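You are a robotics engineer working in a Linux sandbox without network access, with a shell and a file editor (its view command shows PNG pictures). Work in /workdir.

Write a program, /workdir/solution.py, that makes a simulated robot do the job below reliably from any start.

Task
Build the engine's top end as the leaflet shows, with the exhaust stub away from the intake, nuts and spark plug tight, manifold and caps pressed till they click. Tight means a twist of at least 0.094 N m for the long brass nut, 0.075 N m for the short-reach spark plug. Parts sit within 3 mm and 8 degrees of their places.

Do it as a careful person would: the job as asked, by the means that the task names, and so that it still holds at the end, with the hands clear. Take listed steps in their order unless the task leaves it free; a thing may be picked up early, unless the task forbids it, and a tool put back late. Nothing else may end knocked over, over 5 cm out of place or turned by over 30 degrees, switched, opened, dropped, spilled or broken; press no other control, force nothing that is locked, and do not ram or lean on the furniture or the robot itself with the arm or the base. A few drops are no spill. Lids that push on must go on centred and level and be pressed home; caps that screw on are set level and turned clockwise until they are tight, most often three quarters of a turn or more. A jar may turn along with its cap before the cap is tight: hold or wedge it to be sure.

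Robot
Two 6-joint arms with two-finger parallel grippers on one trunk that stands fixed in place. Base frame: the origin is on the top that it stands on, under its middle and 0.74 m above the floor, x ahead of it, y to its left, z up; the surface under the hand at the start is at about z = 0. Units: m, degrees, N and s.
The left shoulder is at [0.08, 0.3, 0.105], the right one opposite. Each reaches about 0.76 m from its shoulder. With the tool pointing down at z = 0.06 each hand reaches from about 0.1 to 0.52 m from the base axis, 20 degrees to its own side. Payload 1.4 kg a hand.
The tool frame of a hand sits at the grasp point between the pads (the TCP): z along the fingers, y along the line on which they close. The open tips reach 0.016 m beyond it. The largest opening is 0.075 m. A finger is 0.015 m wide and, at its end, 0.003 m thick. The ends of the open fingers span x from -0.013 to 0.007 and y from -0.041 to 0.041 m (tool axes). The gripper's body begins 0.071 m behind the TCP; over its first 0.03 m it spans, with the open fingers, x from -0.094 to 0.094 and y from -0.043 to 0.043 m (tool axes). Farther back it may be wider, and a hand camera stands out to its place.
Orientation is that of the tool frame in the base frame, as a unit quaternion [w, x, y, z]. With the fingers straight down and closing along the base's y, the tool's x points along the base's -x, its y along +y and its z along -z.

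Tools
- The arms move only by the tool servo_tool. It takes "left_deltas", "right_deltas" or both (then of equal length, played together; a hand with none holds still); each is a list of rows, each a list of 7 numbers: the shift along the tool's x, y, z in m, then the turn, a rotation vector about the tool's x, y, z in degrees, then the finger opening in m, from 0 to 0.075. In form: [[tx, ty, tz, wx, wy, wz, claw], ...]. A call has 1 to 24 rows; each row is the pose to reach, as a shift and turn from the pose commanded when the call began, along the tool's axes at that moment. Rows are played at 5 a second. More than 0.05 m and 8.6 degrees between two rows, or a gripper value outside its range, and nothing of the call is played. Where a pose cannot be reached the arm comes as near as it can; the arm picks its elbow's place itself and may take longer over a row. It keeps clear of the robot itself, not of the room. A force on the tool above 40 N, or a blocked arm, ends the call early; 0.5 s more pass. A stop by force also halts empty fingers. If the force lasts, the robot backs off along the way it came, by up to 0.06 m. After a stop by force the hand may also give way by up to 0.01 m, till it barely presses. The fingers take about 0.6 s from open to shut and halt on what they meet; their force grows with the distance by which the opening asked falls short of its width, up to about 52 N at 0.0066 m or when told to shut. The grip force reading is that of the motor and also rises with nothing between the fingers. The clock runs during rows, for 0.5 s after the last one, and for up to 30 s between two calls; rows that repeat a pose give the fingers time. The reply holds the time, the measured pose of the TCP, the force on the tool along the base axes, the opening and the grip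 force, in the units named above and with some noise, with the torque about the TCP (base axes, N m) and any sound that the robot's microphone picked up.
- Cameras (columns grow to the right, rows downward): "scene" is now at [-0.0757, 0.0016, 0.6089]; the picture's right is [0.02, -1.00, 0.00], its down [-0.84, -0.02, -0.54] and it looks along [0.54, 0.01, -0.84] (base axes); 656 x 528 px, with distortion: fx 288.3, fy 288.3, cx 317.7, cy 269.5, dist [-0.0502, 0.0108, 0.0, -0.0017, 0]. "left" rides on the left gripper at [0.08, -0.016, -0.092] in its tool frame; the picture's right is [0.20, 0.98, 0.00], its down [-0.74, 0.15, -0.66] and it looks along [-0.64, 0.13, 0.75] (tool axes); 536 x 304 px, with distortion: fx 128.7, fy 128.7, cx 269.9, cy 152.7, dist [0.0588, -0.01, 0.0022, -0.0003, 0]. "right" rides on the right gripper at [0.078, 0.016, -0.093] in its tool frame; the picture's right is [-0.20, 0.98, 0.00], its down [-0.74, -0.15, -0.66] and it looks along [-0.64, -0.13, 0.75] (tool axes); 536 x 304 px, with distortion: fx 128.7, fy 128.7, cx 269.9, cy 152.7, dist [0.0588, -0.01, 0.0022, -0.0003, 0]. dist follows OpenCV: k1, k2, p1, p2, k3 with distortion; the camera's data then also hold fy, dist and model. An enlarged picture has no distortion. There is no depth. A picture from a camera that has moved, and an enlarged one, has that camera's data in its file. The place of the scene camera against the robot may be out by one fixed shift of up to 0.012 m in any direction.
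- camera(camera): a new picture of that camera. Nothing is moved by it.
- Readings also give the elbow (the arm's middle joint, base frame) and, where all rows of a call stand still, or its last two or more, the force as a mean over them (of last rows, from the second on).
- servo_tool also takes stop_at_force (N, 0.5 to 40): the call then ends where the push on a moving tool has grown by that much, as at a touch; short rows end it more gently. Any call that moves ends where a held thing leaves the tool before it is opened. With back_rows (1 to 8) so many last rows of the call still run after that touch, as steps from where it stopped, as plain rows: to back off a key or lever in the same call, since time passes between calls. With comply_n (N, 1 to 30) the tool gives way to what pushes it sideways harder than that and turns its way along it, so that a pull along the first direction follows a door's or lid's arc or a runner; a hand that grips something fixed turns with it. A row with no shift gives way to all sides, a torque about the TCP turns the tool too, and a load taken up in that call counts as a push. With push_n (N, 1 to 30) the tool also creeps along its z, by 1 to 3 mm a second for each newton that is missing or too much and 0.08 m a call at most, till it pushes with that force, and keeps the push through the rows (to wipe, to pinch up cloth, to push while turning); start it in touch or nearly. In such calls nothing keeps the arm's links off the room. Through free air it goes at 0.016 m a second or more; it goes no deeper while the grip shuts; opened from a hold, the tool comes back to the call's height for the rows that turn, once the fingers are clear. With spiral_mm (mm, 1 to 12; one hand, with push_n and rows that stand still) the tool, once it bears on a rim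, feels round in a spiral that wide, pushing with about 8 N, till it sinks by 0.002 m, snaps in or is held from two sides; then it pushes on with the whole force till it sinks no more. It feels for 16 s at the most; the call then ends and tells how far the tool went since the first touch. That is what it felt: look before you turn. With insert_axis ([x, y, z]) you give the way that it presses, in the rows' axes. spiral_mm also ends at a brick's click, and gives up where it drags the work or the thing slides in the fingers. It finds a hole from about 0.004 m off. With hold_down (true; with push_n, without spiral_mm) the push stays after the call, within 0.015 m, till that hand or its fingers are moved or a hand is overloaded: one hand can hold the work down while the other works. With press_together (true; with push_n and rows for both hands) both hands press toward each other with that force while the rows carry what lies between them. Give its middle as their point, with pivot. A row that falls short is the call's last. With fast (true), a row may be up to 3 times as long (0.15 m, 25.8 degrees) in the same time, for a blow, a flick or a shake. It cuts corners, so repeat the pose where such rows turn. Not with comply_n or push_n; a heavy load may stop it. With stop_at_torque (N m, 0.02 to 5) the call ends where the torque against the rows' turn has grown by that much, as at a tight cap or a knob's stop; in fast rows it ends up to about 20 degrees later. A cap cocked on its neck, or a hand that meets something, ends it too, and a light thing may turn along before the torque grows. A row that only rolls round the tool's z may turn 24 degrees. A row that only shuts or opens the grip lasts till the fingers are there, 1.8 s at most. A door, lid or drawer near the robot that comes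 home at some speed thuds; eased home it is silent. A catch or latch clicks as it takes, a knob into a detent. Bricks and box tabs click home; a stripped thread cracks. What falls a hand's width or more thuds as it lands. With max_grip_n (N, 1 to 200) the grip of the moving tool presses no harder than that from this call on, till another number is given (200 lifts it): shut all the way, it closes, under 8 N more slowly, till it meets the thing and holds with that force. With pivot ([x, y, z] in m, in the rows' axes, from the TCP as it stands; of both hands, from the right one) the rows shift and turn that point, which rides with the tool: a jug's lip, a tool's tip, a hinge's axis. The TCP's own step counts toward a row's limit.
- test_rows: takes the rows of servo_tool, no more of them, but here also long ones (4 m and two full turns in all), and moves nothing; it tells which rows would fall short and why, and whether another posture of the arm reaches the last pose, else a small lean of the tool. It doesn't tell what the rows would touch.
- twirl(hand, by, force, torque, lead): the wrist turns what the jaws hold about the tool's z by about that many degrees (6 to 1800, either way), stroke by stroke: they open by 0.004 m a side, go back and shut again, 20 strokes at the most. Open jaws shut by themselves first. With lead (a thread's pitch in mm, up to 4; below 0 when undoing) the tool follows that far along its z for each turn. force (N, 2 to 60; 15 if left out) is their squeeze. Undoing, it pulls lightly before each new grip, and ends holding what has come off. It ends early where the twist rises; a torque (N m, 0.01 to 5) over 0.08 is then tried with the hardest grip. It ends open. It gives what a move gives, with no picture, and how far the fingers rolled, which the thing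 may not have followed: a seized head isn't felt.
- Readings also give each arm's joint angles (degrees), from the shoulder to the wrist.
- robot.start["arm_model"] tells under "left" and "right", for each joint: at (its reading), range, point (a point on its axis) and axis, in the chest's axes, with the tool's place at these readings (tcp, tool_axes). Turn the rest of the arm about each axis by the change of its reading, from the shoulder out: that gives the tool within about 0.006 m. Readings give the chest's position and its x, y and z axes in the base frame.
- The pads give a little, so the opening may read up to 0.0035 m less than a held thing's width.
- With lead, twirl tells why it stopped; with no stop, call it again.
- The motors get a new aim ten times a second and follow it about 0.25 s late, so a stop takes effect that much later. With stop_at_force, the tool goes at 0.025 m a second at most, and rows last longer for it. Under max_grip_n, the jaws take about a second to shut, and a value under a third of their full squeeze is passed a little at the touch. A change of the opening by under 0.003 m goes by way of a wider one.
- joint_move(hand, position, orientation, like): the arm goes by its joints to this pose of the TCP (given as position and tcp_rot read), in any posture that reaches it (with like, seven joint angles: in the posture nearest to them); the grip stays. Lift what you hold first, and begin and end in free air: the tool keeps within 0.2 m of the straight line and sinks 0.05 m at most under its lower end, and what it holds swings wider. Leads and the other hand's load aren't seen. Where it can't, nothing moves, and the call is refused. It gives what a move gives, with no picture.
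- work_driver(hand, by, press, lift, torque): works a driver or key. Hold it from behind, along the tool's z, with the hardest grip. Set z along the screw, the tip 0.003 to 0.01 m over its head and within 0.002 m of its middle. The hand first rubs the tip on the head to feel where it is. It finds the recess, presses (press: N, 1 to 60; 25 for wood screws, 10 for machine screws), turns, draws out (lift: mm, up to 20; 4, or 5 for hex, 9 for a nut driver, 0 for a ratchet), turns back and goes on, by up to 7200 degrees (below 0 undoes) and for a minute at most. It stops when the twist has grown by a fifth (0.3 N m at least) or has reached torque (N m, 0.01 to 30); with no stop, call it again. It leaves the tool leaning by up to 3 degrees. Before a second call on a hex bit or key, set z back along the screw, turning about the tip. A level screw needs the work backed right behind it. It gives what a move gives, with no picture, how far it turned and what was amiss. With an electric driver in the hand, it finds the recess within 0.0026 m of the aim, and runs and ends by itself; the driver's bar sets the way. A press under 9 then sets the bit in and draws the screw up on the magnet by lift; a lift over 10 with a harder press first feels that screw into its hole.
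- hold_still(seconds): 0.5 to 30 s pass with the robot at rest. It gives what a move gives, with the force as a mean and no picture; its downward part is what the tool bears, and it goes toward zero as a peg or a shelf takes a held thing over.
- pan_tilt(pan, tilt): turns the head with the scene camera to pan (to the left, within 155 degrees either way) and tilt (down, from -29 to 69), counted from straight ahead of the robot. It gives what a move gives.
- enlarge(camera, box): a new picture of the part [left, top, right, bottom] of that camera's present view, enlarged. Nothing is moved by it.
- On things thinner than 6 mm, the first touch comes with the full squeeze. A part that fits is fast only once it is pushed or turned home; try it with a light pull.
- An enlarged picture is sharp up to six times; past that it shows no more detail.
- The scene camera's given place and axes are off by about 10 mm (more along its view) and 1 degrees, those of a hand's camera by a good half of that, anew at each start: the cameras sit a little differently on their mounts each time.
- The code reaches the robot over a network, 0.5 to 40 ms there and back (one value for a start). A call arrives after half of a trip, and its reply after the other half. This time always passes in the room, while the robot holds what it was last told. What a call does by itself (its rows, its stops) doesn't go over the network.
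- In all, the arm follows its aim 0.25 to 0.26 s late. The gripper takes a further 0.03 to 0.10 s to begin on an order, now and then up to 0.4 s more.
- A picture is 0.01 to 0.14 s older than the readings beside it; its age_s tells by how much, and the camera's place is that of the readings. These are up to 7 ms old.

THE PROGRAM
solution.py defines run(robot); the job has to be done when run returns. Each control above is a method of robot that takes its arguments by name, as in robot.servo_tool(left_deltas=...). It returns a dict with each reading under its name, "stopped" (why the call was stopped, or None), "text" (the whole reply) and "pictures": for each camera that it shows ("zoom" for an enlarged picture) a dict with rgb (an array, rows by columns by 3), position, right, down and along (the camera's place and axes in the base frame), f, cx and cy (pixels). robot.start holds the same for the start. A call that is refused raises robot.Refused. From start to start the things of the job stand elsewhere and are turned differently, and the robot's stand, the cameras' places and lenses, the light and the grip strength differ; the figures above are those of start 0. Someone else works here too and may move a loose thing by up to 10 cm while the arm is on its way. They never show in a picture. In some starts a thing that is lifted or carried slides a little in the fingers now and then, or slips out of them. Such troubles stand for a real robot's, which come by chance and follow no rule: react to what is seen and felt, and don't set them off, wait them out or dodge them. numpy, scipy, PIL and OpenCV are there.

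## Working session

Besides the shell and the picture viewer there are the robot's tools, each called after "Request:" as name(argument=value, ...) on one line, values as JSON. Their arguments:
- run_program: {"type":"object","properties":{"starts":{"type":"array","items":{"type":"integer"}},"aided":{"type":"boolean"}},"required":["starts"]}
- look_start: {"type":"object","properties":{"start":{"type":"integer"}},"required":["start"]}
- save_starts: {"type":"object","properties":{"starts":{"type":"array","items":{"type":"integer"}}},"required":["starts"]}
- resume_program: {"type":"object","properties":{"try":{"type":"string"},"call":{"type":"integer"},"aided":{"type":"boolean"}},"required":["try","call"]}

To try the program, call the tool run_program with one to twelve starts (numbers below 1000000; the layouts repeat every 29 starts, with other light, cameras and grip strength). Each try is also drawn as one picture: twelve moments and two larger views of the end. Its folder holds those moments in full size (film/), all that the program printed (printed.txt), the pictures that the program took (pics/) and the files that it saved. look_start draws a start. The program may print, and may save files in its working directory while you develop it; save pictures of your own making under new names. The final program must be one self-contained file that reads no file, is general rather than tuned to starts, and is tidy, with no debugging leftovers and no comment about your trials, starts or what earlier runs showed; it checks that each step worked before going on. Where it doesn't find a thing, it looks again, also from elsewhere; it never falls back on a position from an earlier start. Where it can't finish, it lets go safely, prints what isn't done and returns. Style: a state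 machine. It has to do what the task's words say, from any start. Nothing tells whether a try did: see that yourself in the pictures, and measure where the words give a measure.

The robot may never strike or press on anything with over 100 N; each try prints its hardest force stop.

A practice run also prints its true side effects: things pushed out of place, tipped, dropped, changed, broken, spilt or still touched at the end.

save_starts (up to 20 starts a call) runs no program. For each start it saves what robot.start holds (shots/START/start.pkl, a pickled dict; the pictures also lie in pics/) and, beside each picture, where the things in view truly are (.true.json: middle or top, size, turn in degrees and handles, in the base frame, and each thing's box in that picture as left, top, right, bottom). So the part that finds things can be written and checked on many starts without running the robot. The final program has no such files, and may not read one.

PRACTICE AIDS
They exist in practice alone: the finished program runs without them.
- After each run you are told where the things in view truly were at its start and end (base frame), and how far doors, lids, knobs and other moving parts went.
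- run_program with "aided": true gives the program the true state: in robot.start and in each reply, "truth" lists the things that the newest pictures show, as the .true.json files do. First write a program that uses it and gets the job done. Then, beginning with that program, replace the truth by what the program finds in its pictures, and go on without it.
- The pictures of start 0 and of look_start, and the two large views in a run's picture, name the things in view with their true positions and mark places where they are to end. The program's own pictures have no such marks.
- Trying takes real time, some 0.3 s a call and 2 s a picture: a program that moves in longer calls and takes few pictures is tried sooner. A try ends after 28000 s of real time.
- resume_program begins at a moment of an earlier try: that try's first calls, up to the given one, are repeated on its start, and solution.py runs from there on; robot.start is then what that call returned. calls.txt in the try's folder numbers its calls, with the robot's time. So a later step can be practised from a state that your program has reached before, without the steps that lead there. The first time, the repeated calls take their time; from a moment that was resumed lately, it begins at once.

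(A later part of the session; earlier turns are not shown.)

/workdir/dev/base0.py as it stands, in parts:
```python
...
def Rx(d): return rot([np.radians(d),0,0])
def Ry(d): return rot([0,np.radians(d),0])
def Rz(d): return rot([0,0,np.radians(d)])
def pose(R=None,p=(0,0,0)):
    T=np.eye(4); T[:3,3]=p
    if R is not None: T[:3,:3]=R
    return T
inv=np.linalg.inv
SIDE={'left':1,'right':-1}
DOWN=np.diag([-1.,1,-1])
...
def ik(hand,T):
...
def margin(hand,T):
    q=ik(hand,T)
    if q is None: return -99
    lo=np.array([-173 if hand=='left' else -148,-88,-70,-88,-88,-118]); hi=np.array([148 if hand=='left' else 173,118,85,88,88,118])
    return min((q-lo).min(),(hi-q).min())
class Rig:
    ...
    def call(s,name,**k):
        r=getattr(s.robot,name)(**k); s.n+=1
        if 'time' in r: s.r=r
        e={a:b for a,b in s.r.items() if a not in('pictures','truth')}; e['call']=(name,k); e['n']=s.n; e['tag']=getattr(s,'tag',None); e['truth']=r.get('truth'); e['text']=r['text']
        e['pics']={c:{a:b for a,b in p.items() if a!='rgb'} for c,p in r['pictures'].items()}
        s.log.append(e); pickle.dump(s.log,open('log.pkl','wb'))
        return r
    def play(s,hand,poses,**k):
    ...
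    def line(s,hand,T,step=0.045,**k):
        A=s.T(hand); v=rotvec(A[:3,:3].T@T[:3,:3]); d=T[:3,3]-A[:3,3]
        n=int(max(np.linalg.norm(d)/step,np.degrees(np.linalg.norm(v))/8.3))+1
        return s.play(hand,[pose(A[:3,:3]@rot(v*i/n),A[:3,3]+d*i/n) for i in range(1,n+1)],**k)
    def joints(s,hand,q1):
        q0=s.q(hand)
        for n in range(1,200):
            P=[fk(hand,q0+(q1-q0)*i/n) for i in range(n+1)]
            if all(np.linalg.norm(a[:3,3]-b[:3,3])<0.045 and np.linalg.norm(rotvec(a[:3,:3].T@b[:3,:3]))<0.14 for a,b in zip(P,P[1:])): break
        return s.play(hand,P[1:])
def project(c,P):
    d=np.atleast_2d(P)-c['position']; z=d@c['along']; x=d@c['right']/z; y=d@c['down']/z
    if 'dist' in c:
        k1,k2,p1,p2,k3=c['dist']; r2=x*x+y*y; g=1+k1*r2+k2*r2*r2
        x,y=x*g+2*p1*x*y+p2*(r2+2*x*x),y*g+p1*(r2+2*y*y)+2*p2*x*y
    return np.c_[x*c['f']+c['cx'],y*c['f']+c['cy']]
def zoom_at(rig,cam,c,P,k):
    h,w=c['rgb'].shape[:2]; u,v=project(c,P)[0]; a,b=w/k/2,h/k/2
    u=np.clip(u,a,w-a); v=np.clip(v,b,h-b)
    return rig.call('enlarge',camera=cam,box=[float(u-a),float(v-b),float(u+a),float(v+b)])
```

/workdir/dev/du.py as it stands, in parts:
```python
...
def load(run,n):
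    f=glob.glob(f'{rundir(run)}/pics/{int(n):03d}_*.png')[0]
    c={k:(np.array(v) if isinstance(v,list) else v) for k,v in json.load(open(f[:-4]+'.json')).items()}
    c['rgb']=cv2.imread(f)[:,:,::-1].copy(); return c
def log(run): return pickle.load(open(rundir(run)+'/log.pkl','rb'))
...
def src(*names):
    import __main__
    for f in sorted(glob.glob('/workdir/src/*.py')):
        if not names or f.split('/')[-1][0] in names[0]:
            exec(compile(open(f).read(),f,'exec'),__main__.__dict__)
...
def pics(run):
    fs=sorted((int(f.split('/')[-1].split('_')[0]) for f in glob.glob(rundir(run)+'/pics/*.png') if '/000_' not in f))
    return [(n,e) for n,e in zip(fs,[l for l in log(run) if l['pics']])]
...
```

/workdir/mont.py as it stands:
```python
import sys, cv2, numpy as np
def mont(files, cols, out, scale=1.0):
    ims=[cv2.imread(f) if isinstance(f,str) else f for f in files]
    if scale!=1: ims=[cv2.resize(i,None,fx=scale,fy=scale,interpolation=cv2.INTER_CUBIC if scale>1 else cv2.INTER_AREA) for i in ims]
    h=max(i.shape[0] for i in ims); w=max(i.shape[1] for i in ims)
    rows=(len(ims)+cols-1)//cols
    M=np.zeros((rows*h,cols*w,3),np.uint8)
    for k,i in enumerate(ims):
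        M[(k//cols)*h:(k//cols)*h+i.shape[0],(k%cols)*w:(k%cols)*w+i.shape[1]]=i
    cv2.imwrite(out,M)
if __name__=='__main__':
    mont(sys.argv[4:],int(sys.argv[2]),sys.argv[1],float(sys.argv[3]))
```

View /workdir/tmp/a.png

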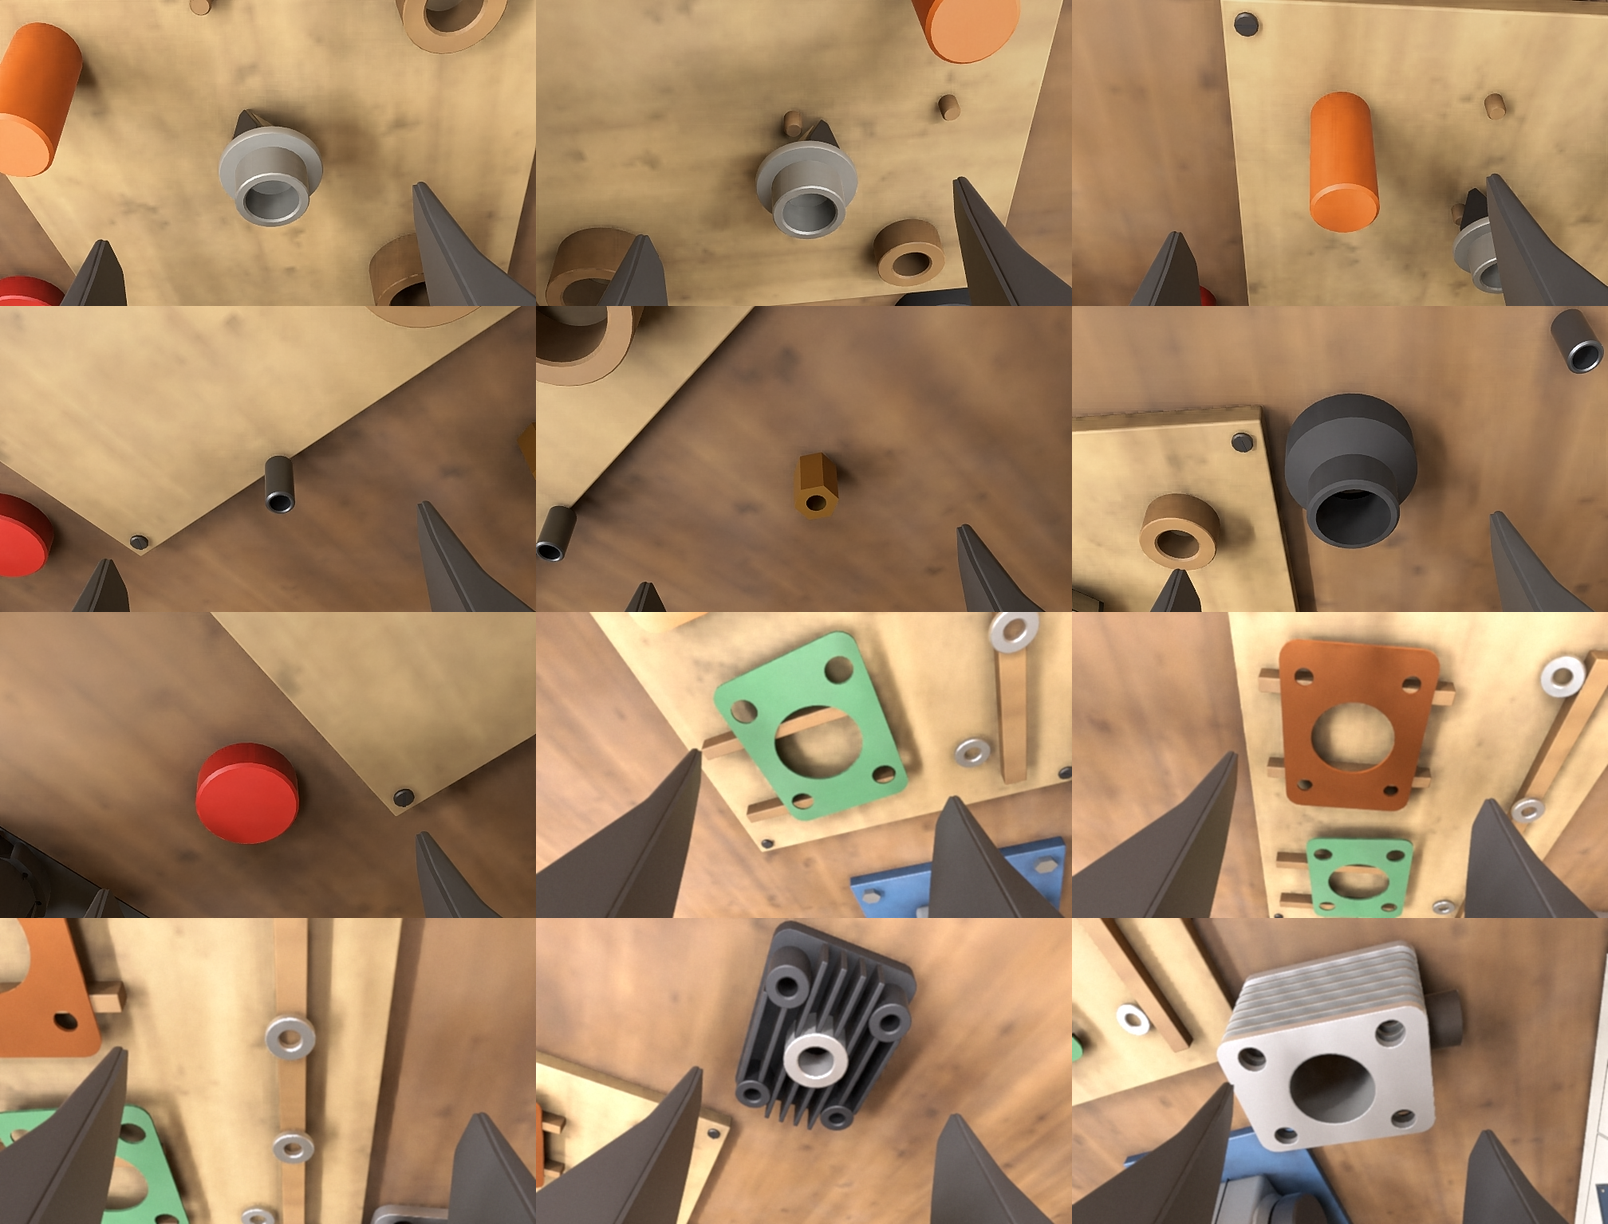

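```bash
cd /workdir
cat > solution.py <<'EOF'
import sys; sys.path.insert(0,'/workdir/dev')
from base0 import *
import cv2
def run(robot):
    rig=Rig(robot)
    C={h:robot.start['pictures'][h] for h in SIDE}; T0={h:rig.T(h) for h in SIDE}
    def hz(h,P,k): zoom_at(rig,h,C[h],(T0[h]@inv(rig.T(h))@np.r_[P,1])[:3],k)
    rig.call('pan_tilt',pan=0,tilt=64)
    for h in ('left','right'):
        rig.joints(h,np.array([0,-5,0,70,0,0.]))
        for w in (0.010,0.040,0.070):
            rig.claw[h]=w; rig.play(h,[rig.T(h)]*2); rig.tag=('own',h,w)
            hz(h,(rig.T(h)@[-0.005,0,-0.025,1])[:3],2.3)
        rig.joints(h,np.array([SIDE[h]*105,5,-5,70,0,0.]))
    rig.tag=('full',); c=rig.call('camera',camera='scene')['pictures']['scene']
    k=1050/c['f']; a,b=656/k,528/k
    uv=project(c,np.array([[0.68,0,0],[-0.07,0,0]])); v0,v1=max(uv[0,1],0),min(uv[1,1],528)
    for v in np.linspace(v0,v1-b,3):
        for u in np.linspace(max(0,c['cx']-0.95*c['f']),min(656,c['cx']+0.95*c['f'])-a,4):
            rig.tag=('tile',); rig.call('enlarge',camera='scene',box=[float(u),float(v),float(u+a),float(v+b)])
    im=c['rgb'].astype(float); m=((im[...,2]>1.35*im[...,0])&(im[...,2]>60)).astype(np.uint8)
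    v,u=np.nonzero(m); K=np.array([[c['f'],0,c['cx']],[0,c['f'],c['cy']],[0,0,1]])
    x=cv2.undistortPoints(np.c_[u,v].astype(float)[:,None],K,c['dist'])[:,0]
    d=c['along']+x[:,:1]*c['right']+x[:,1:]*c['down']; P=c['position']+d*((0.008-c['position'][2])/d[:,2:])
    P=P[(P[:,0]<0.44)&(abs(P[:,1])<0.3)&(P[:,0]>0.1)]
    E=np.array([np.percentile(P[:,0],1)+0.064,np.percentile(P[:,1],99)-0.069,0])
    rig.tag=('engine','scene',E); zoom_at(rig,'scene',c,E+[0,-0.02,0.09],1400/c['f'])
    for h in ('right','left'):
        s=SIDE[h]; a=np.degrees(np.arctan2(E[1]-0.3*s,E[0]-0.06))
        rig.joints(h,np.array([0,-10,0,70,0,0.]))
        for (back,side,z,pitch,roll,sway) in [(0.03,0,0.23,25,0,0),(0.0,0.02,0.24,20,-70,0),(0.0,-0.02,0.24,20,70,0),(0.06,0,0.25,50,0,20),(0.05,0,0.27,40,30,-25),(0.13,0,0.15,12,0,0),(0.12,0,0.15,25,40*s,0)]:
            T=pose(Rz(a)@Ry(-pitch)@Rx(sway)@Rz(roll)@DOWN,E+Rz(a)@[-back,side,z])
            if margin(h,T)<0: continue
            rig.joints(h,ik(h,T)); rig.line(h,T); rig.tag=('engine',h,E,T)
            hz(h,E+[0,-0.015,0.08],2)
        rig.joints(h,np.array([0,-10,0,70,0,0.]))
EOF
```

```text
(no output)
```

Request:
run_program(starts=[0,1,2,3,4,6,8,9,10,12,16,17], aided=true)

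```text
start 0: the program ran to its end; ended at 71 s after 77 calls; force stops 1, the hardest at 40 N; side effects: none; picture: runs/006_start0/film.png
truly, at the start (base frame, m): hollow dowel middle [0.487, -0.166, 0.01], turned 64.0 degrees; hollow dowel middle [0.28, -0.385, 0.019], turned -111.0 degrees; green base gasket middle [0.269, 0.19, 0.018], turned -86.0 degrees; finned cylinder middle [0.425, 0.123, 0.028], turned 174.0 degrees; copper head gasket middle [0.258, 0.29, 0.018], turned -90.0 degrees; cylinder head middle [0.393, 0.413, 0.012], turned -84.0 degrees; thick head washer middle [0.333, 0.321, 0.014], turned -89.0 degrees; thick head washer middle [0.344, 0.258, 0.019], turned -90.0 degrees; thick head washer middle [0.345, 0.211, 0.019], turned -90.0 degrees; thick head washer middle [0.329, 0.158, 0.011], turned -91.0 degrees; reed valve middle [0.305, -0.263, 0.027], turned 134.0 degrees; long brass nut middle [0.428, -0.113, 0.009], turned -100.0 degrees; long brass nut middle [0.352, -0.438, 0.009], turned -122.0 degrees; long brass nut middle [0.521, -0.385, 0.009], turned -32.0 degrees; long brass nut middle [0.357, -0.056, 0.017], turned 15.0 degrees; short-reach spark plug middle [0.446, -0.077, 0.034], turned 176.0 degrees
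truly, at the end (base frame, m): hollow dowel middle [0.487, -0.166, 0.01], turned 64.0 degrees; hollow dowel middle [0.28, -0.385, 0.019], turned -111.0 degrees; green base gasket middle [0.269, 0.19, 0.018], turned -86.0 degrees; finned cylinder middle [0.425, 0.123, 0.028], turned 174.0 degrees; copper head gasket middle [0.258, 0.29, 0.018], turned -90.0 degrees; cylinder head middle [0.393, 0.413, 0.012], turned -84.0 degrees; thick head washer middle [0.333, 0.321, 0.014], turned -89.0 degrees; thick head washer middle [0.344, 0.258, 0.019], turned -90.0 degrees; thick head washer middle [0.345, 0.211, 0.019], turned -90.0 degrees; thick head washer middle [0.329, 0.158, 0.011], turned -91.0 degrees; reed valve middle [0.305, -0.263, 0.027], turned 134.0 degrees; long brass nut middle [0.428, -0.113, 0.009], turned -100.0 degrees; long brass nut middle [0.352, -0.438, 0.009], turned -122.0 degrees; long brass nut middle [0.521, -0.385, 0.009], turned -32.0 degrees; short-reach spark plug middle [0.446, -0.077, 0.034], turned 176.0 degrees; orange suppressor cap middle [0.246, -0.224, 0.031], turned -111.0 degrees

start 1: the program ran to its end; ended at 63 s after 71 calls; force stops 0; side effects: none; picture: runs/006_start1/film.png
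truly, at the start (base frame, m): hollow dowel middle [0.097, -0.169, 0.01], turned -7.0 degrees; hollow dowel middle [0.155, -0.052, 0.01], turned 164.0 degrees; green base gasket middle [0.207, 0.28, 0.018], turned -90.0 degrees; finned cylinder middle [0.374, -0.008, 0.028], turned 57.0 degrees; copper head gasket middle [0.236, 0.379, 0.017], turned -98.0 degrees; cylinder head middle [0.388, 0.195, 0.012], turned 138.0 degrees; thick head washer middle [0.295, 0.407, 0.019], turned -90.0 degrees; thick head washer middle [0.295, 0.359, 0.019], turned -90.0 degrees; thick head washer middle [0.295, 0.311, 0.019], turned -90.0 degrees; thick head washer middle [0.264, 0.302, 0.011], turned -85.0 degrees; reed valve middle [0.4, -0.125, 0.018], turned -4.0 degrees; long brass nut middle [0.285, -0.358, 0.009], turned -129.0 degrees; long brass nut middle [0.074, -0.029, 0.009], turned -171.0 degrees; long brass nut middle [0.211, -0.177, 0.018], turned -31.0 degrees; long brass nut middle [0.28, -0.138, 0.018], turned 103.0 degrees; short-reach spark plug middle [0.223, -0.121, 0.043], turned 155.0 degrees
truly, at the end (base frame, m): hollow dowel middle [0.097, -0.169, 0.01], turned -7.0 degrees; hollow dowel middle [0.155, -0.052, 0.01], turned 164.0 degrees; green base gasket middle [0.207, 0.28, 0.018], turned -90.0 degrees; finned cylinder middle [0.374, -0.008, 0.028], turned 57.0 degrees; copper head gasket middle [0.236, 0.379, 0.017], turned -98.0 degrees; cylinder head middle [0.388, 0.195, 0.012], turned 138.0 degrees; thick head washer middle [0.295, 0.407, 0.019], turned -90.0 degrees; thick head washer middle [0.295, 0.359, 0.019], turned -90.0 degrees; thick head washer middle [0.295, 0.311, 0.019], turned -90.0 degrees; thick head washer middle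 [0.264, 0.302, 0.011], turned -85.0 degrees; reed valve middle [0.4, -0.125, 0.018], turned -4.0 degrees; long brass nut middle [0.285, -0.358, 0.009], turned -129.0 degrees; long brass nut middle [0.074, -0.029, 0.009], turned -171.0 degrees; long brass nut middle [0.211, -0.177, 0.018], turned -31.0 degrees; long brass nut middle [0.28, -0.138, 0.018], turned 103.0 degrees; short-reach spark plug middle [0.223, -0.121, 0.043], turned 155.0 degrees

start 2: the program ran to its end; ended at 63 s after 71 calls; force stops 0; side effects: none; picture: runs/006_start2/film.png
truly, at the start (base frame, m): hollow dowel middle [0.363, 0.007, 0.01], turned 9.0 degrees; hollow dowel middle [0.408, 0.037, 0.01], turned -56.0 degrees; green base gasket middle [0.219, 0.285, 0.018], turned -96.0 degrees; finned cylinder middle [0.406, 0.289, 0.028], turned 43.0 degrees; copper head gasket middle [0.235, 0.387, 0.018], turned -94.0 degrees; cylinder head middle [0.397, 0.118, 0.012], turned 7.0 degrees; thick head washer middle [0.295, 0.407, 0.019], turned -90.0 degrees; thick head washer middle [0.295, 0.359, 0.019], turned -90.0 degrees; thick head washer middle [0.295, 0.311, 0.019], turned -90.0 degrees; thick head washer middle [0.283, 0.264, 0.014], turned -88.0 degrees; reed valve middle [0.098, 0.099, 0.018], turned 89.0 degrees; long brass nut middle [0.23, -0.194, 0.018], turned -145.0 degrees; long brass nut middle [0.118, -0.197, 0.009], turned -84.0 degrees; long brass nut middle [0.31, -0.146, 0.018], turned 55.0 degrees; long brass nut middle [0.185, -0.036, 0.009], turned 138.0 degrees; short-reach spark plug middle [0.206, -0.103, 0.043], turned 54.0 degrees
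truly, at the end (base frame, m): hollow dowel middle [0.363, 0.007, 0.01], turned 9.0 degrees; hollow dowel middle [0.408, 0.037, 0.01], turned -56.0 degrees; green base gasket middle [0.219, 0.285, 0.018], turned -96.0 degrees; finned cylinder middle [0.406, 0.289, 0.028], turned 43.0 degrees; copper head gasket middle [0.235, 0.387, 0.018], turned -94.0 degrees; cylinder head middle [0.397, 0.118, 0.012], turned 7.0 degrees; thick head washer middle [0.295, 0.407, 0.019], turned -90.0 degrees; thick head washer middle [0.295, 0.359, 0.019], turned -90.0 degrees; thick head washer middle [0.295, 0.311, 0.019], turned -90.0 degrees; thick head washer middle [0.283, 0.264, 0.014], turned -88.0 degrees; reed valve middle [0.098, 0.099, 0.018], turned 89.0 degrees; long brass nut middle [0.23, -0.194, 0.018], turned -145.0 degrees; long brass nut middle [0.118, -0.197, 0.009], turned -84.0 degrees; long brass nut middle [0.31, -0.146, 0.018], turned 55.0 degrees; long brass nut middle [0.185, -0.036, 0.009], turned 138.0 degrees; short-reach spark plug middle [0.206, -0.103, 0.043], turned 54.0 degrees

start 3: the program ran to its end; ended at 59 s after 68 calls; force stops 0; side effects: none; picture: runs/006_start3/film.png
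truly, at the start (base frame, m): hollow dowel middle [0.42, -0.215, 0.01], turned -136.0 degrees; hollow dowel middle [0.335, -0.146, 0.019], turned 105.0 degrees; green base gasket middle [0.257, 0.28, 0.018], turned -90.0 degrees; finned cylinder middle [0.437, 0.494, 0.028], turned 109.0 degrees; copper head gasket middle [0.258, 0.39, 0.018], turned -90.0 degrees; cylinder head middle [0.421, 0.178, 0.012], turned 53.0 degrees; thick head washer middle [0.346, 0.407, 0.019], turned -91.0 degrees; thick head washer middle [0.315, 0.36, 0.011], turned -91.0 degrees; thick head washer middle [0.316, 0.327, 0.011], turned -89.0 degrees; thick head washer middle [0.33, 0.289, 0.011], turned -88.0 degrees; reed valve middle [0.23, -0.053, 0.011], turned -179.0 degrees; long brass nut middle [0.464, -0.26, 0.009], turned -158.0 degrees; long brass nut middle [0.091, -0.158, 0.009], turned 13.0 degrees; long brass nut middle [0.184, 0.187, 0.009], turned -110.0 degrees; short-reach spark plug middle [0.412, -0.081, 0.034], turned -69.0 degrees; orange suppressor cap middle [0.087, -0.079, 0.022], turned 60.0 degrees
truly, at the end (base frame, m): hollow dowel middle [0.42, -0.215, 0.01], turned -136.0 degrees; hollow dowel middle [0.335, -0.146, 0.019], turned 105.0 degrees; green base gasket middle [0.257, 0.28, 0.018], turned -90.0 degrees; finned cylinder middle [0.437, 0.494, 0.028], turned 109.0 degrees; copper head gasket middle [0.258, 0.39, 0.018], turned -90.0 degrees; cylinder head middle [0.421, 0.178, 0.012], turned 53.0 degrees; thick head washer middle [0.346, 0.407, 0.019], turned -91.0 degrees; thick head washer middle [0.315, 0.36, 0.011], turned -91.0 degrees; thick head washer middle [0.316, 0.327, 0.011], turned -89.0 degrees; thick head washer middle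 [0.33, 0.289, 0.011], turned -88.0 degrees; reed valve middle [0.23, -0.053, 0.011], turned -179.0 degrees; long brass nut middle [0.464, -0.26, 0.009], turned -158.0 degrees; long brass nut middle [0.091, -0.158, 0.009], turned 13.0 degrees; long brass nut middle [0.184, 0.187, 0.009], turned -110.0 degrees; short-reach spark plug middle [0.412, -0.081, 0.034], turned -69.0 degrees; orange suppressor cap middle [0.087, -0.079, 0.022], turned 60.0 degrees

start 4: the program ran to its end; ended at 73 s after 77 calls; force stops 1, the hardest at 40 N; side effects: none; picture: runs/006_start4/film.png
truly, at the start (base frame, m): hollow dowel middle [0.359, 0.063, 0.01], turned -73.0 degrees; green base gasket middle [0.207, 0.18, 0.018], turned -90.0 degrees; finned cylinder middle [-0.018, 0.126, 0.028], turned -169.0 degrees; copper head gasket middle [0.231, 0.287, 0.018], turned -94.0 degrees; cylinder head middle [0.368, 0.365, 0.012], turned 53.0 degrees; thick head washer middle [0.295, 0.307, 0.019], turned -90.0 degrees; thick head washer middle [0.295, 0.259, 0.019], turned -90.0 degrees; thick head washer middle [0.295, 0.211, 0.019], turned -90.0 degrees; thick head washer middle [0.281, 0.165, 0.011], turned -88.0 degrees; reed valve middle [0.034, -0.131, 0.011], turned -34.0 degrees; long brass nut middle [0.209, -0.169, 0.007], turned -175.0 degrees; long brass nut middle [0.386, -0.012, 0.009], turned 28.0 degrees; long brass nut middle [0.309, -0.151, 0.009], turned -49.0 degrees; long brass nut middle [0.194, -0.226, 0.018], turned -35.0 degrees; short-reach spark plug middle [0.13, 0.098, 0.034], turned 106.0 degrees; orange suppressor cap middle [0.386, -0.066, 0.022], turned 124.0 degrees
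truly, at the end (base frame, m): hollow dowel middle [0.359, 0.063, 0.01], turned -73.0 degrees; hollow dowel middle [0.148, -0.35, 0.004], turned 94.0 degrees; green base gasket middle [0.207, 0.18, 0.018], turned -90.0 degrees; finned cylinder middle [-0.018, 0.126, 0.028], turned -169.0 degrees; copper head gasket middle [0.231, 0.287, 0.018], turned -94.0 degrees; cylinder head middle [0.368, 0.365, 0.012], turned 53.0 degrees; thick head washer middle [0.295, 0.307, 0.019], turned -90.0 degrees; thick head washer middle [0.295, 0.259, 0.019], turned -90.0 degrees; thick head washer middle [0.295, 0.211, 0.019], turned -90.0 degrees; thick head washer middle [0.281, 0.165, 0.011], turned -88.0 degrees; reed valve middle [0.034, -0.131, 0.011], turned -34.0 degrees; long brass nut middle [0.209, -0.169, 0.007], turned -175.0 degrees; long brass nut middle [0.386, -0.012, 0.009], turned 28.0 degrees; long brass nut middle [0.309, -0.151, 0.009], turned -49.0 degrees; long brass nut middle [0.194, -0.226, 0.018], turned -35.0 degrees; short-reach spark plug middle [0.13, 0.098, 0.034], turned 106.0 degrees

start 6: the program ran to its end; ended at 65 s after 71 calls; force stops 0; side effects: none; picture: runs/006_start6/film.png
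truly, at the start (base frame, m): hollow dowel middle [0.342, -0.332, 0.019], turned -151.0 degrees; hollow dowel middle [0.321, -0.36, 0.019], turned -40.0 degrees; green base gasket middle [0.287, 0.134, 0.018], turned -89.0 degrees; finned cylinder middle [0.461, -0.183, 0.028], turned 94.0 degrees; copper head gasket middle [0.258, 0.24, 0.018], turned -90.0 degrees; cylinder head middle [0.536, 0.256, 0.012], turned 29.0 degrees; thick head washer middle [0.345, 0.257, 0.019], turned -90.0 degrees; thick head washer middle [0.328, 0.223, 0.011], turned -89.0 degrees; thick head washer middle [0.345, 0.145, 0.019], turned -91.0 degrees; thick head washer middle [0.345, 0.115, 0.019], turned -89.0 degrees; reed valve middle [0.514, -0.316, 0.018], turned 86.0 degrees; long brass nut middle [0.135, -0.07, 0.009], turned 160.0 degrees; long brass nut middle [0.196, -0.12, 0.009], turned 23.0 degrees; long brass nut middle [0.193, -0.028, 0.009], turned 2.0 degrees; short-reach spark plug middle [0.435, -0.329, 0.034], turned -160.0 degrees; orange suppressor cap middle [0.35, -0.206, 0.022], turned 175.0 degrees
truly, at the end (base frame, m): hollow dowel middle [0.342, -0.332, 0.019], turned -151.0 degrees; hollow dowel middle [0.321, -0.36, 0.019], turned -40.0 degrees; green base gasket middle [0.287, 0.134, 0.018], turned -89.0 degrees; finned cylinder middle [0.461, -0.183, 0.028], turned 94.0 degrees; copper head gasket middle [0.258, 0.24, 0.018], turned -90.0 degrees; cylinder head middle [0.536, 0.256, 0.012], turned 29.0 degrees; thick head washer middle [0.345, 0.257, 0.019], turned -90.0 degrees; thick head washer middle [0.328, 0.223, 0.011], turned -89.0 degrees; thick head washer middle [0.345, 0.145, 0.019], turned -91.0 degrees; thick head washer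 middle [0.345, 0.115, 0.019], turned -89.0 degrees; reed valve middle [0.514, -0.316, 0.018], turned 86.0 degrees; long brass nut middle [0.135, -0.07, 0.009], turned 160.0 degrees; long brass nut middle [0.196, -0.12, 0.009], turned 23.0 degrees; long brass nut middle [0.193, -0.028, 0.009], turned 2.0 degrees; short-reach spark plug middle [0.435, -0.329, 0.034], turned -160.0 degrees; orange suppressor cap middle [0.35, -0.206, 0.022], turned 175.0 degrees

start 8: the program ran to its end; ended at 64 s after 71 calls; force stops 0; side effects: none; picture: runs/006_start8/film.png
truly, at the start (base frame, m): hollow dowel middle [0.498, -0.169, 0.01], turned 168.0 degrees; hollow dowel middle [0.294, -0.332, 0.019], turned -117.0 degrees; green base gasket middle [0.257, 0.137, 0.018], turned -92.0 degrees; finned cylinder middle [0.44, 0.123, 0.028], turned 163.0 degrees; copper head gasket middle [0.258, 0.24, 0.018], turned -90.0 degrees; cylinder head middle [0.09, 0.13, 0.012], turned -120.0 degrees; thick head washer middle [0.331, 0.268, 0.011], turned -86.0 degrees; thick head washer middle [0.33, 0.198, 0.011], turned -84.0 degrees; thick head washer middle [0.311, 0.15, 0.011], turned -87.0 degrees; thick head washer middle [0.345, 0.113, 0.019], turned -90.0 degrees; reed valve middle [0.268, -0.486, 0.018], turned -77.0 degrees; long brass nut middle [0.408, -0.064, 0.009], turned 30.0 degrees; long brass nut middle [0.629, -0.369, 0.009], turned 75.0 degrees; long brass nut middle [0.449, -0.307, 0.009], turned 19.0 degrees; long brass nut middle [0.22, -0.16, 0.009], turned 141.0 degrees; short-reach spark plug middle [0.488, -0.341, 0.034], turned -173.0 degrees
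truly, at the end (base frame, m): hollow dowel middle [0.498, -0.169, 0.01], turned 168.0 degrees; hollow dowel middle [0.294, -0.332, 0.019], turned -117.0 degrees; green base gasket middle [0.257, 0.137, 0.018], turned -92.0 degrees; finned cylinder middle [0.44, 0.123, 0.028], turned 163.0 degrees; copper head gasket middle [0.258, 0.24, 0.018], turned -90.0 degrees; cylinder head middle [0.09, 0.13, 0.012], turned -120.0 degrees; thick head washer middle [0.331, 0.268, 0.011], turned -86.0 degrees; thick head washer middle [0.33, 0.198, 0.011], turned -84.0 degrees; thick head washer middle [0.311, 0.15, 0.011], turned -87.0 degrees; thick head washer middle [0.345, 0.113, 0.019], turned -90.0 degrees; reed valve middle [0.268, -0.486, 0.018], turned -77.0 degrees; long brass nut middle [0.408, -0.064, 0.009], turned 30.0 degrees; long brass nut middle [0.629, -0.369, 0.009], turned 75.0 degrees; long brass nut middle [0.449, -0.307, 0.009], turned 19.0 degrees; long brass nut middle [0.22, -0.16, 0.009], turned 141.0 degrees; short-reach spark plug middle [0.488, -0.341, 0.034], turned -173.0 degrees

start 9: the program ran to its end; ended at 63 s after 71 calls; force stops 1, the hardest at 43 N; side effects: none; picture: runs/006_start9/film.png
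truly, at the start (base frame, m): hollow dowel middle [0.357, -0.296, 0.019], turned 29.0 degrees; hollow dowel middle [0.4, 0.063, 0.01], turned -35.0 degrees; green base gasket middle [0.261, 0.232, 0.018], turned -88.0 degrees; finned cylinder middle [0.442, 0.199, 0.028], turned 68.0 degrees; copper head gasket middle [0.281, 0.329, 0.018], turned -95.0 degrees; cylinder head middle [0.509, 0.342, 0.012], turned -12.0 degrees; thick head washer middle [0.345, 0.354, 0.019], turned -91.0 degrees; thick head washer middle [0.345, 0.309, 0.019], turned -90.0 degrees; thick head washer middle [0.345, 0.267, 0.019], turned -92.0 degrees; thick head washer middle [0.333, 0.235, 0.014], turned -88.0 degrees; reed valve middle [0.364, -0.224, 0.027], turned -161.0 degrees; long brass nut middle [0.114, -0.238, 0.009], turned -138.0 degrees; long brass nut middle [0.496, -0.235, 0.009], turned 6.0 degrees; long brass nut middle [0.49, -0.346, 0.009], turned -37.0 degrees; long brass nut middle [0.123, -0.057, 0.009], turned -11.0 degrees; short-reach spark plug middle [0.054, -0.207, 0.048], turned 14.0 degrees
truly, at the end (base frame, m): hollow dowel middle [0.357, -0.296, 0.019], turned 29.0 degrees; hollow dowel middle [0.4, 0.063, 0.01], turned -35.0 degrees; green base gasket middle [0.261, 0.232, 0.018], turned -88.0 degrees; finned cylinder middle [0.442, 0.199, 0.028], turned 68.0 degrees; copper head gasket middle [0.281, 0.329, 0.018], turned -95.0 degrees; cylinder head middle [0.509, 0.342, 0.012], turned -12.0 degrees; thick head washer middle [0.345, 0.354, 0.019], turned -91.0 degrees; thick head washer middle [0.345, 0.309, 0.019], turned -90.0 degrees; thick head washer middle [0.345, 0.267, 0.019], turned -92.0 degrees; thick head washer middle [0.333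, 0.235, 0.014], turned -88.0 degrees; reed valve middle [0.364, -0.224, 0.027], turned -161.0 degrees; long brass nut middle [0.114, -0.238, 0.009], turned -138.0 degrees; long brass nut middle [0.496, -0.235, 0.009], turned 6.0 degrees; long brass nut middle [0.49, -0.346, 0.009], turned -37.0 degrees; long brass nut middle [0.123, -0.057, 0.009], turned -11.0 degrees; short-reach spark plug middle [0.054, -0.207, 0.048], turned 13.0 degrees

start 10: the program ran to its end; ended at 64 s after 71 calls; force stops 0; side effects: none; picture: runs/006_start10/film.png
truly, at the start (base frame, m): hollow dowel middle [0.42, -0.023, 0.01], turned -15.0 degrees; hollow dowel middle [0.497, -0.005, 0.01], turned 11.0 degrees; green base gasket middle [0.258, 0.23, 0.018], turned -90.0 degrees; finned cylinder middle [0.443, 0.29, 0.028], turned 145.0 degrees; copper head gasket middle [0.269, 0.328, 0.018], turned -90.0 degrees; cylinder head middle [0.429, 0.44, 0.012], turned -155.0 degrees; thick head washer middle [0.328, 0.359, 0.011], turned -90.0 degrees; thick head washer middle [0.333, 0.318, 0.011], turned -87.0 degrees; thick head washer middle [0.345, 0.261, 0.019], turned -90.0 degrees; thick head washer middle [0.329, 0.222, 0.011], turned -92.0 degrees; reed valve middle [0.266, -0.078, 0.018], turned -99.0 degrees; long brass nut middle [0.467, 0.073, 0.009], turned -97.0 degrees; long brass nut middle [0.4, -0.063, 0.009], turned 161.0 degrees; long brass nut middle [0.175, -0.158, 0.009], turned -175.0 degrees; long brass nut middle [0.153, 0.049, 0.009], turned 16.0 degrees; short-reach spark plug middle [0.063, -0.206, 0.048], turned 89.0 degrees
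truly, at the end (base frame, m): hollow dowel middle [0.42, -0.023, 0.01], turned -15.0 degrees; hollow dowel middle [0.497, -0.005, 0.01], turned 11.0 degrees; green base gasket middle [0.258, 0.23, 0.018], turned -90.0 degrees; finned cylinder middle [0.443, 0.29, 0.028], turned 145.0 degrees; copper head gasket middle [0.269, 0.328, 0.018], turned -90.0 degrees; cylinder head middle [0.429, 0.44, 0.012], turned -155.0 degrees; thick head washer middle [0.328, 0.359, 0.011], turned -90.0 degrees; thick head washer middle [0.333, 0.318, 0.011], turned -87.0 degrees; thick head washer middle [0.345, 0.261, 0.019], turned -90.0 degrees; thick head washer middle [0.329, 0.222, 0.011], turned -92.0 degrees; reed valve middle [0.266, -0.078, 0.018], turned -99.0 degrees; long brass nut middle [0.467, 0.073, 0.009], turned -97.0 degrees; long brass nut middle [0.4, -0.063, 0.009], turned 161.0 degrees; long brass nut middle [0.175, -0.158, 0.009], turned -175.0 degrees; long brass nut middle [0.153, 0.049, 0.009], turned 16.0 degrees; short-reach spark plug middle [0.064, -0.206, 0.048], turned 88.0 degrees

start 12: the program ran to its end; ended at 63 s after 71 calls; force stops 1, the hardest at 40 N; side effects: none; picture: runs/006_start12/film.png
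truly, at the start (base frame, m): hollow dowel middle [0.244, -0.181, 0.019], turned 146.0 degrees; hollow dowel middle [0.409, -0.199, 0.004], turned -96.0 degrees; green base gasket middle [0.26, 0.236, 0.018], turned -89.0 degrees; finned cylinder middle [0.458, 0.22, 0.028], turned -72.0 degrees; copper head gasket middle [0.274, 0.333, 0.018], turned -94.0 degrees; cylinder head middle [0.269, 0.484, 0.012], turned -102.0 degrees; thick head washer middle [0.346, 0.362, 0.019], turned -91.0 degrees; thick head washer middle [0.345, 0.309, 0.019], turned -90.0 degrees; thick head washer middle [0.316, 0.251, 0.011], turned -86.0 degrees; thick head washer middle [0.345, 0.213, 0.019], turned -90.0 degrees; reed valve middle [0.071, -0.096, 0.018], turned 14.0 degrees; long brass nut middle [0.501, -0.014, 0.009], turned 133.0 degrees; long brass nut middle [0.421, -0.026, 0.009], turned -72.0 degrees; long brass nut middle [0.399, 0.07, 0.009], turned -72.0 degrees; long brass nut middle [0.13, 0.01, 0.009], turned -114.0 degrees; short-reach spark plug middle [0.335, -0.26, 0.043], turned 43.0 degrees
truly, at the end (base frame, m): hollow dowel middle [0.244, -0.181, 0.019], turned 146.0 degrees; hollow dowel middle [0.409, -0.199, 0.004], turned -96.0 degrees; green base gasket middle [0.26, 0.236, 0.018], turned -89.0 degrees; finned cylinder middle [0.458, 0.22, 0.028], turned -72.0 degrees; copper head gasket middle [0.274, 0.333, 0.018], turned -94.0 degrees; cylinder head middle [0.269, 0.484, 0.012], turned -102.0 degrees; thick head washer middle [0.346, 0.362, 0.019], turned -91.0 degrees; thick head washer middle [0.345, 0.309, 0.019], turned -90.0 degrees; thick head washer middle [0.316, 0.251, 0.011], turned -86.0 degrees; thick head washer middle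 [0.345, 0.213, 0.019], turned -90.0 degrees; reed valve middle [0.071, -0.096, 0.018], turned 14.0 degrees; long brass nut middle [0.501, -0.014, 0.009], turned 133.0 degrees; long brass nut middle [0.421, -0.026, 0.009], turned -72.0 degrees; long brass nut middle [0.399, 0.07, 0.009], turned -72.0 degrees; long brass nut middle [0.13, 0.01, 0.009], turned -114.0 degrees; short-reach spark plug middle [0.335, -0.26, 0.043], turned 43.0 degrees

start 16: the program ran to its end; ended at 64 s after 71 calls; force stops 0; side effects: none; picture: runs/006_start16/film.png
truly, at the start (base frame, m): hollow dowel middle [0.125, -0.436, 0.01], turned 116.0 degrees; hollow dowel middle [0.475, -0.11, 0.01], turned 11.0 degrees; green base gasket middle [0.266, 0.141, 0.018], turned -88.0 degrees; finned cylinder middle [0.457, -0.015, 0.028], turned 109.0 degrees; copper head gasket middle [0.258, 0.24, 0.018], turned -90.0 degrees; cylinder head middle [0.435, 0.124, 0.012], turned -149.0 degrees; thick head washer middle [0.345, 0.257, 0.019], turned -90.0 degrees; thick head washer middle [0.332, 0.195, 0.011], turned -94.0 degrees; thick head washer middle [0.345, 0.161, 0.019], turned -90.0 degrees; thick head washer middle [0.345, 0.113, 0.019], turned -90.0 degrees; reed valve middle [0.113, -0.175, 0.018], turned -137.0 degrees; long brass nut middle [0.38, -0.177, 0.007], turned -151.0 degrees; long brass nut middle [0.187, -0.055, 0.009], turned -160.0 degrees; long brass nut middle [0.19, -0.111, 0.009], turned 20.0 degrees; long brass nut middle [0.264, -0.271, 0.018], turned -133.0 degrees; short-reach spark plug middle [0.303, 0.058, 0.012], turned 119.0 degrees
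truly, at the end (base frame, m): hollow dowel middle [0.475, -0.11, 0.01], turned 11.0 degrees; green base gasket middle [0.266, 0.141, 0.018], turned -88.0 degrees; finned cylinder middle [0.457, -0.015, 0.028], turned 109.0 degrees; copper head gasket middle [0.258, 0.24, 0.018], turned -90.0 degrees; cylinder head middle [0.435, 0.124, 0.012], turned -149.0 degrees; thick head washer middle [0.345, 0.257, 0.019], turned -90.0 degrees; thick head washer middle [0.332, 0.195, 0.011], turned -94.0 degrees; thick head washer middle [0.345, 0.161, 0.019], turned -90.0 degrees; thick head washer middle [0.345, 0.113, 0.019], turned -90.0 degrees; reed valve middle [0.113, -0.175, 0.018], turned -137.0 degrees; long brass nut middle [0.38, -0.177, 0.007], turned -151.0 degrees; long brass nut middle [0.187, -0.055, 0.009], turned -160.0 degrees; long brass nut middle [0.19, -0.111, 0.009], turned 20.0 degrees; long brass nut middle [0.264, -0.271, 0.018], turned -133.0 degrees; short-reach spark plug middle [0.303, 0.058, 0.012], turned 119.0 degrees; orange suppressor cap middle [0.338, -0.354, 0.031], turned -147.0 degrees

start 17: the program ran to its end; ended at 62 s after 71 calls; force stops 1, the hardest at 45 N; side effects: none; picture: runs/006_start17/film.png
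truly, at the start (base frame, m): hollow dowel middle [0.317, -0.264, 0.019], turned -15.0 degrees; hollow dowel middle [0.453, -0.249, 0.01], turned -53.0 degrees; green base gasket middle [0.266, 0.234, 0.018], turned -92.0 degrees; finned cylinder middle [0.02, 0.122, 0.028], turned -40.0 degrees; copper head gasket middle [0.266, 0.333, 0.018], turned -96.0 degrees; cylinder head middle [0.412, 0.474, 0.012], turned 71.0 degrees; thick head washer middle [0.345, 0.357, 0.019], turned -90.0 degrees; thick head washer middle [0.345, 0.309, 0.019], turned -90.0 degrees; thick head washer middle [0.329, 0.249, 0.011], turned -94.0 degrees; thick head washer middle [0.331, 0.198, 0.011], turned -89.0 degrees; reed valve middle [0.342, -0.194, 0.027], turned -51.0 degrees; long brass nut middle [0.227, -0.099, 0.009], turned 0.0 degrees; long brass nut middle [0.365, -0.107, 0.009], turned 48.0 degrees; long brass nut middle [0.391, -0.053, 0.007], turned -97.0 degrees; long brass nut middle [0.255, -0.175, 0.018], turned -56.0 degrees; short-reach spark plug middle [0.489, -0.324, 0.034], turned -11.0 degrees
truly, at the end (base frame, m): hollow dowel middle [0.317, -0.264, 0.019], turned -15.0 degrees; hollow dowel middle [0.453, -0.249, 0.01], turned -53.0 degrees; green base gasket middle [0.266, 0.234, 0.018], turned -92.0 degrees; finned cylinder middle [0.02, 0.122, 0.028], turned -40.0 degrees; copper head gasket middle [0.266, 0.333, 0.018], turned -96.0 degrees; cylinder head middle [0.412, 0.474, 0.012], turned 71.0 degrees; thick head washer middle [0.345, 0.357, 0.019], turned -90.0 degrees; thick head washer middle [0.345, 0.309, 0.019], turned -90.0 degrees; thick head washer middle [0.329, 0.249, 0.011], turned -94.0 degrees; thick head washer middle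 [0.331, 0.198, 0.011], turned -89.0 degrees; reed valve middle [0.342, -0.194, 0.027], turned -51.0 degrees; long brass nut middle [0.227, -0.099, 0.009], turned 0.0 degrees; long brass nut middle [0.365, -0.107, 0.009], turned 48.0 degrees; long brass nut middle [0.391, -0.053, 0.007], turned -97.0 degrees; long brass nut middle [0.255, -0.175, 0.018], turned -56.0 degrees; short-reach spark plug middle [0.489, -0.324, 0.034], turned -11.0 degrees
```

```bash
cd /workdir/dev; sed -i "s#def rundir(run): .*#def rundir(run): return '/workdir/runs/%03d_start%d'%run if isinstance(run,tuple) else sorted(glob.glob(f'/workdir/runs/{run}*'))[0]#" du.py; python3 - <<'EOF'
from du import *
for s in (0,4,9,12,17):
    for e in log((6,s)):
        if e['stopped'] and e['call'][0]=='servo_tool':
            h=list(e['call'][1])[0][:-7]; print(s,e['n'],h,e['stopped'],e[h+'_position'],e[h+'_joint angles'],e[h+'_contact_force'],len(e['call'][1][h+'_deltas']))
ims=[]
for s in (4,8,10,16):
    ims+=[load((6,s),n)['rgb'][:,:,::-1] for n,e in pics((6,s)) if e['tag'][0]=='full']
mont(ims,2,'../tmp/a.png')
EOF
```

```text
0 17 right stopped in row 13 (right hand): the force on the tool passed its limit at 40 N (the readings are from after the stop); the commanded pose is now the measured one [0.2203, -0.5718, 0.2138] [-68.2, 0.6, 0.0, 85.5, 71.4, 72.0, -3.4] [2.8, 3.1, -2.8] 14
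4 17 right stopped in row 13 (right hand): the force on the tool passed its limit at 40 N (the readings are from after the stop); the commanded pose is now the measured one [0.1968, -0.5848, 0.2135] [-73.4, 0.4, 0.0, 85.8, 70.9, 72.4, -0.8] [1.3, -1.3, 0.5] 14
9 17 right stopped in row 12 (right hand): the force on the tool passed its limit at 43 N (the readings are from after the stop); the commanded pose is now the measured one [0.2397, -0.5637, 0.2295] [-66.2, -0.5, 0.0, 84.1, 71.0, 69.7, 0.9] [3.3, -3.2, 5.0] 14
12 17 right stopped in row 12 (right hand): the force on the tool passed its limit at 40 N (the readings are from after the stop); the commanded pose is now the measured one [0.2264, -0.5556, 0.2104] [-62.7, -0.6, 0.0, 86.3, 72.8, 78.9, -0.8] [-1.2, 5.7, -3.5] 14
17 17 right stopped in row 11 (right hand): the force on the tool passed its limit at 45 N (the readings are from after the stop); the commanded pose is now the measured one [0.2438, -0.5414, 0.2186] [-62.6, -0.9, 0.0, 85.8, 73.5, 71.5, -0.5] [1.9, 0.8, 0.5] 14
```

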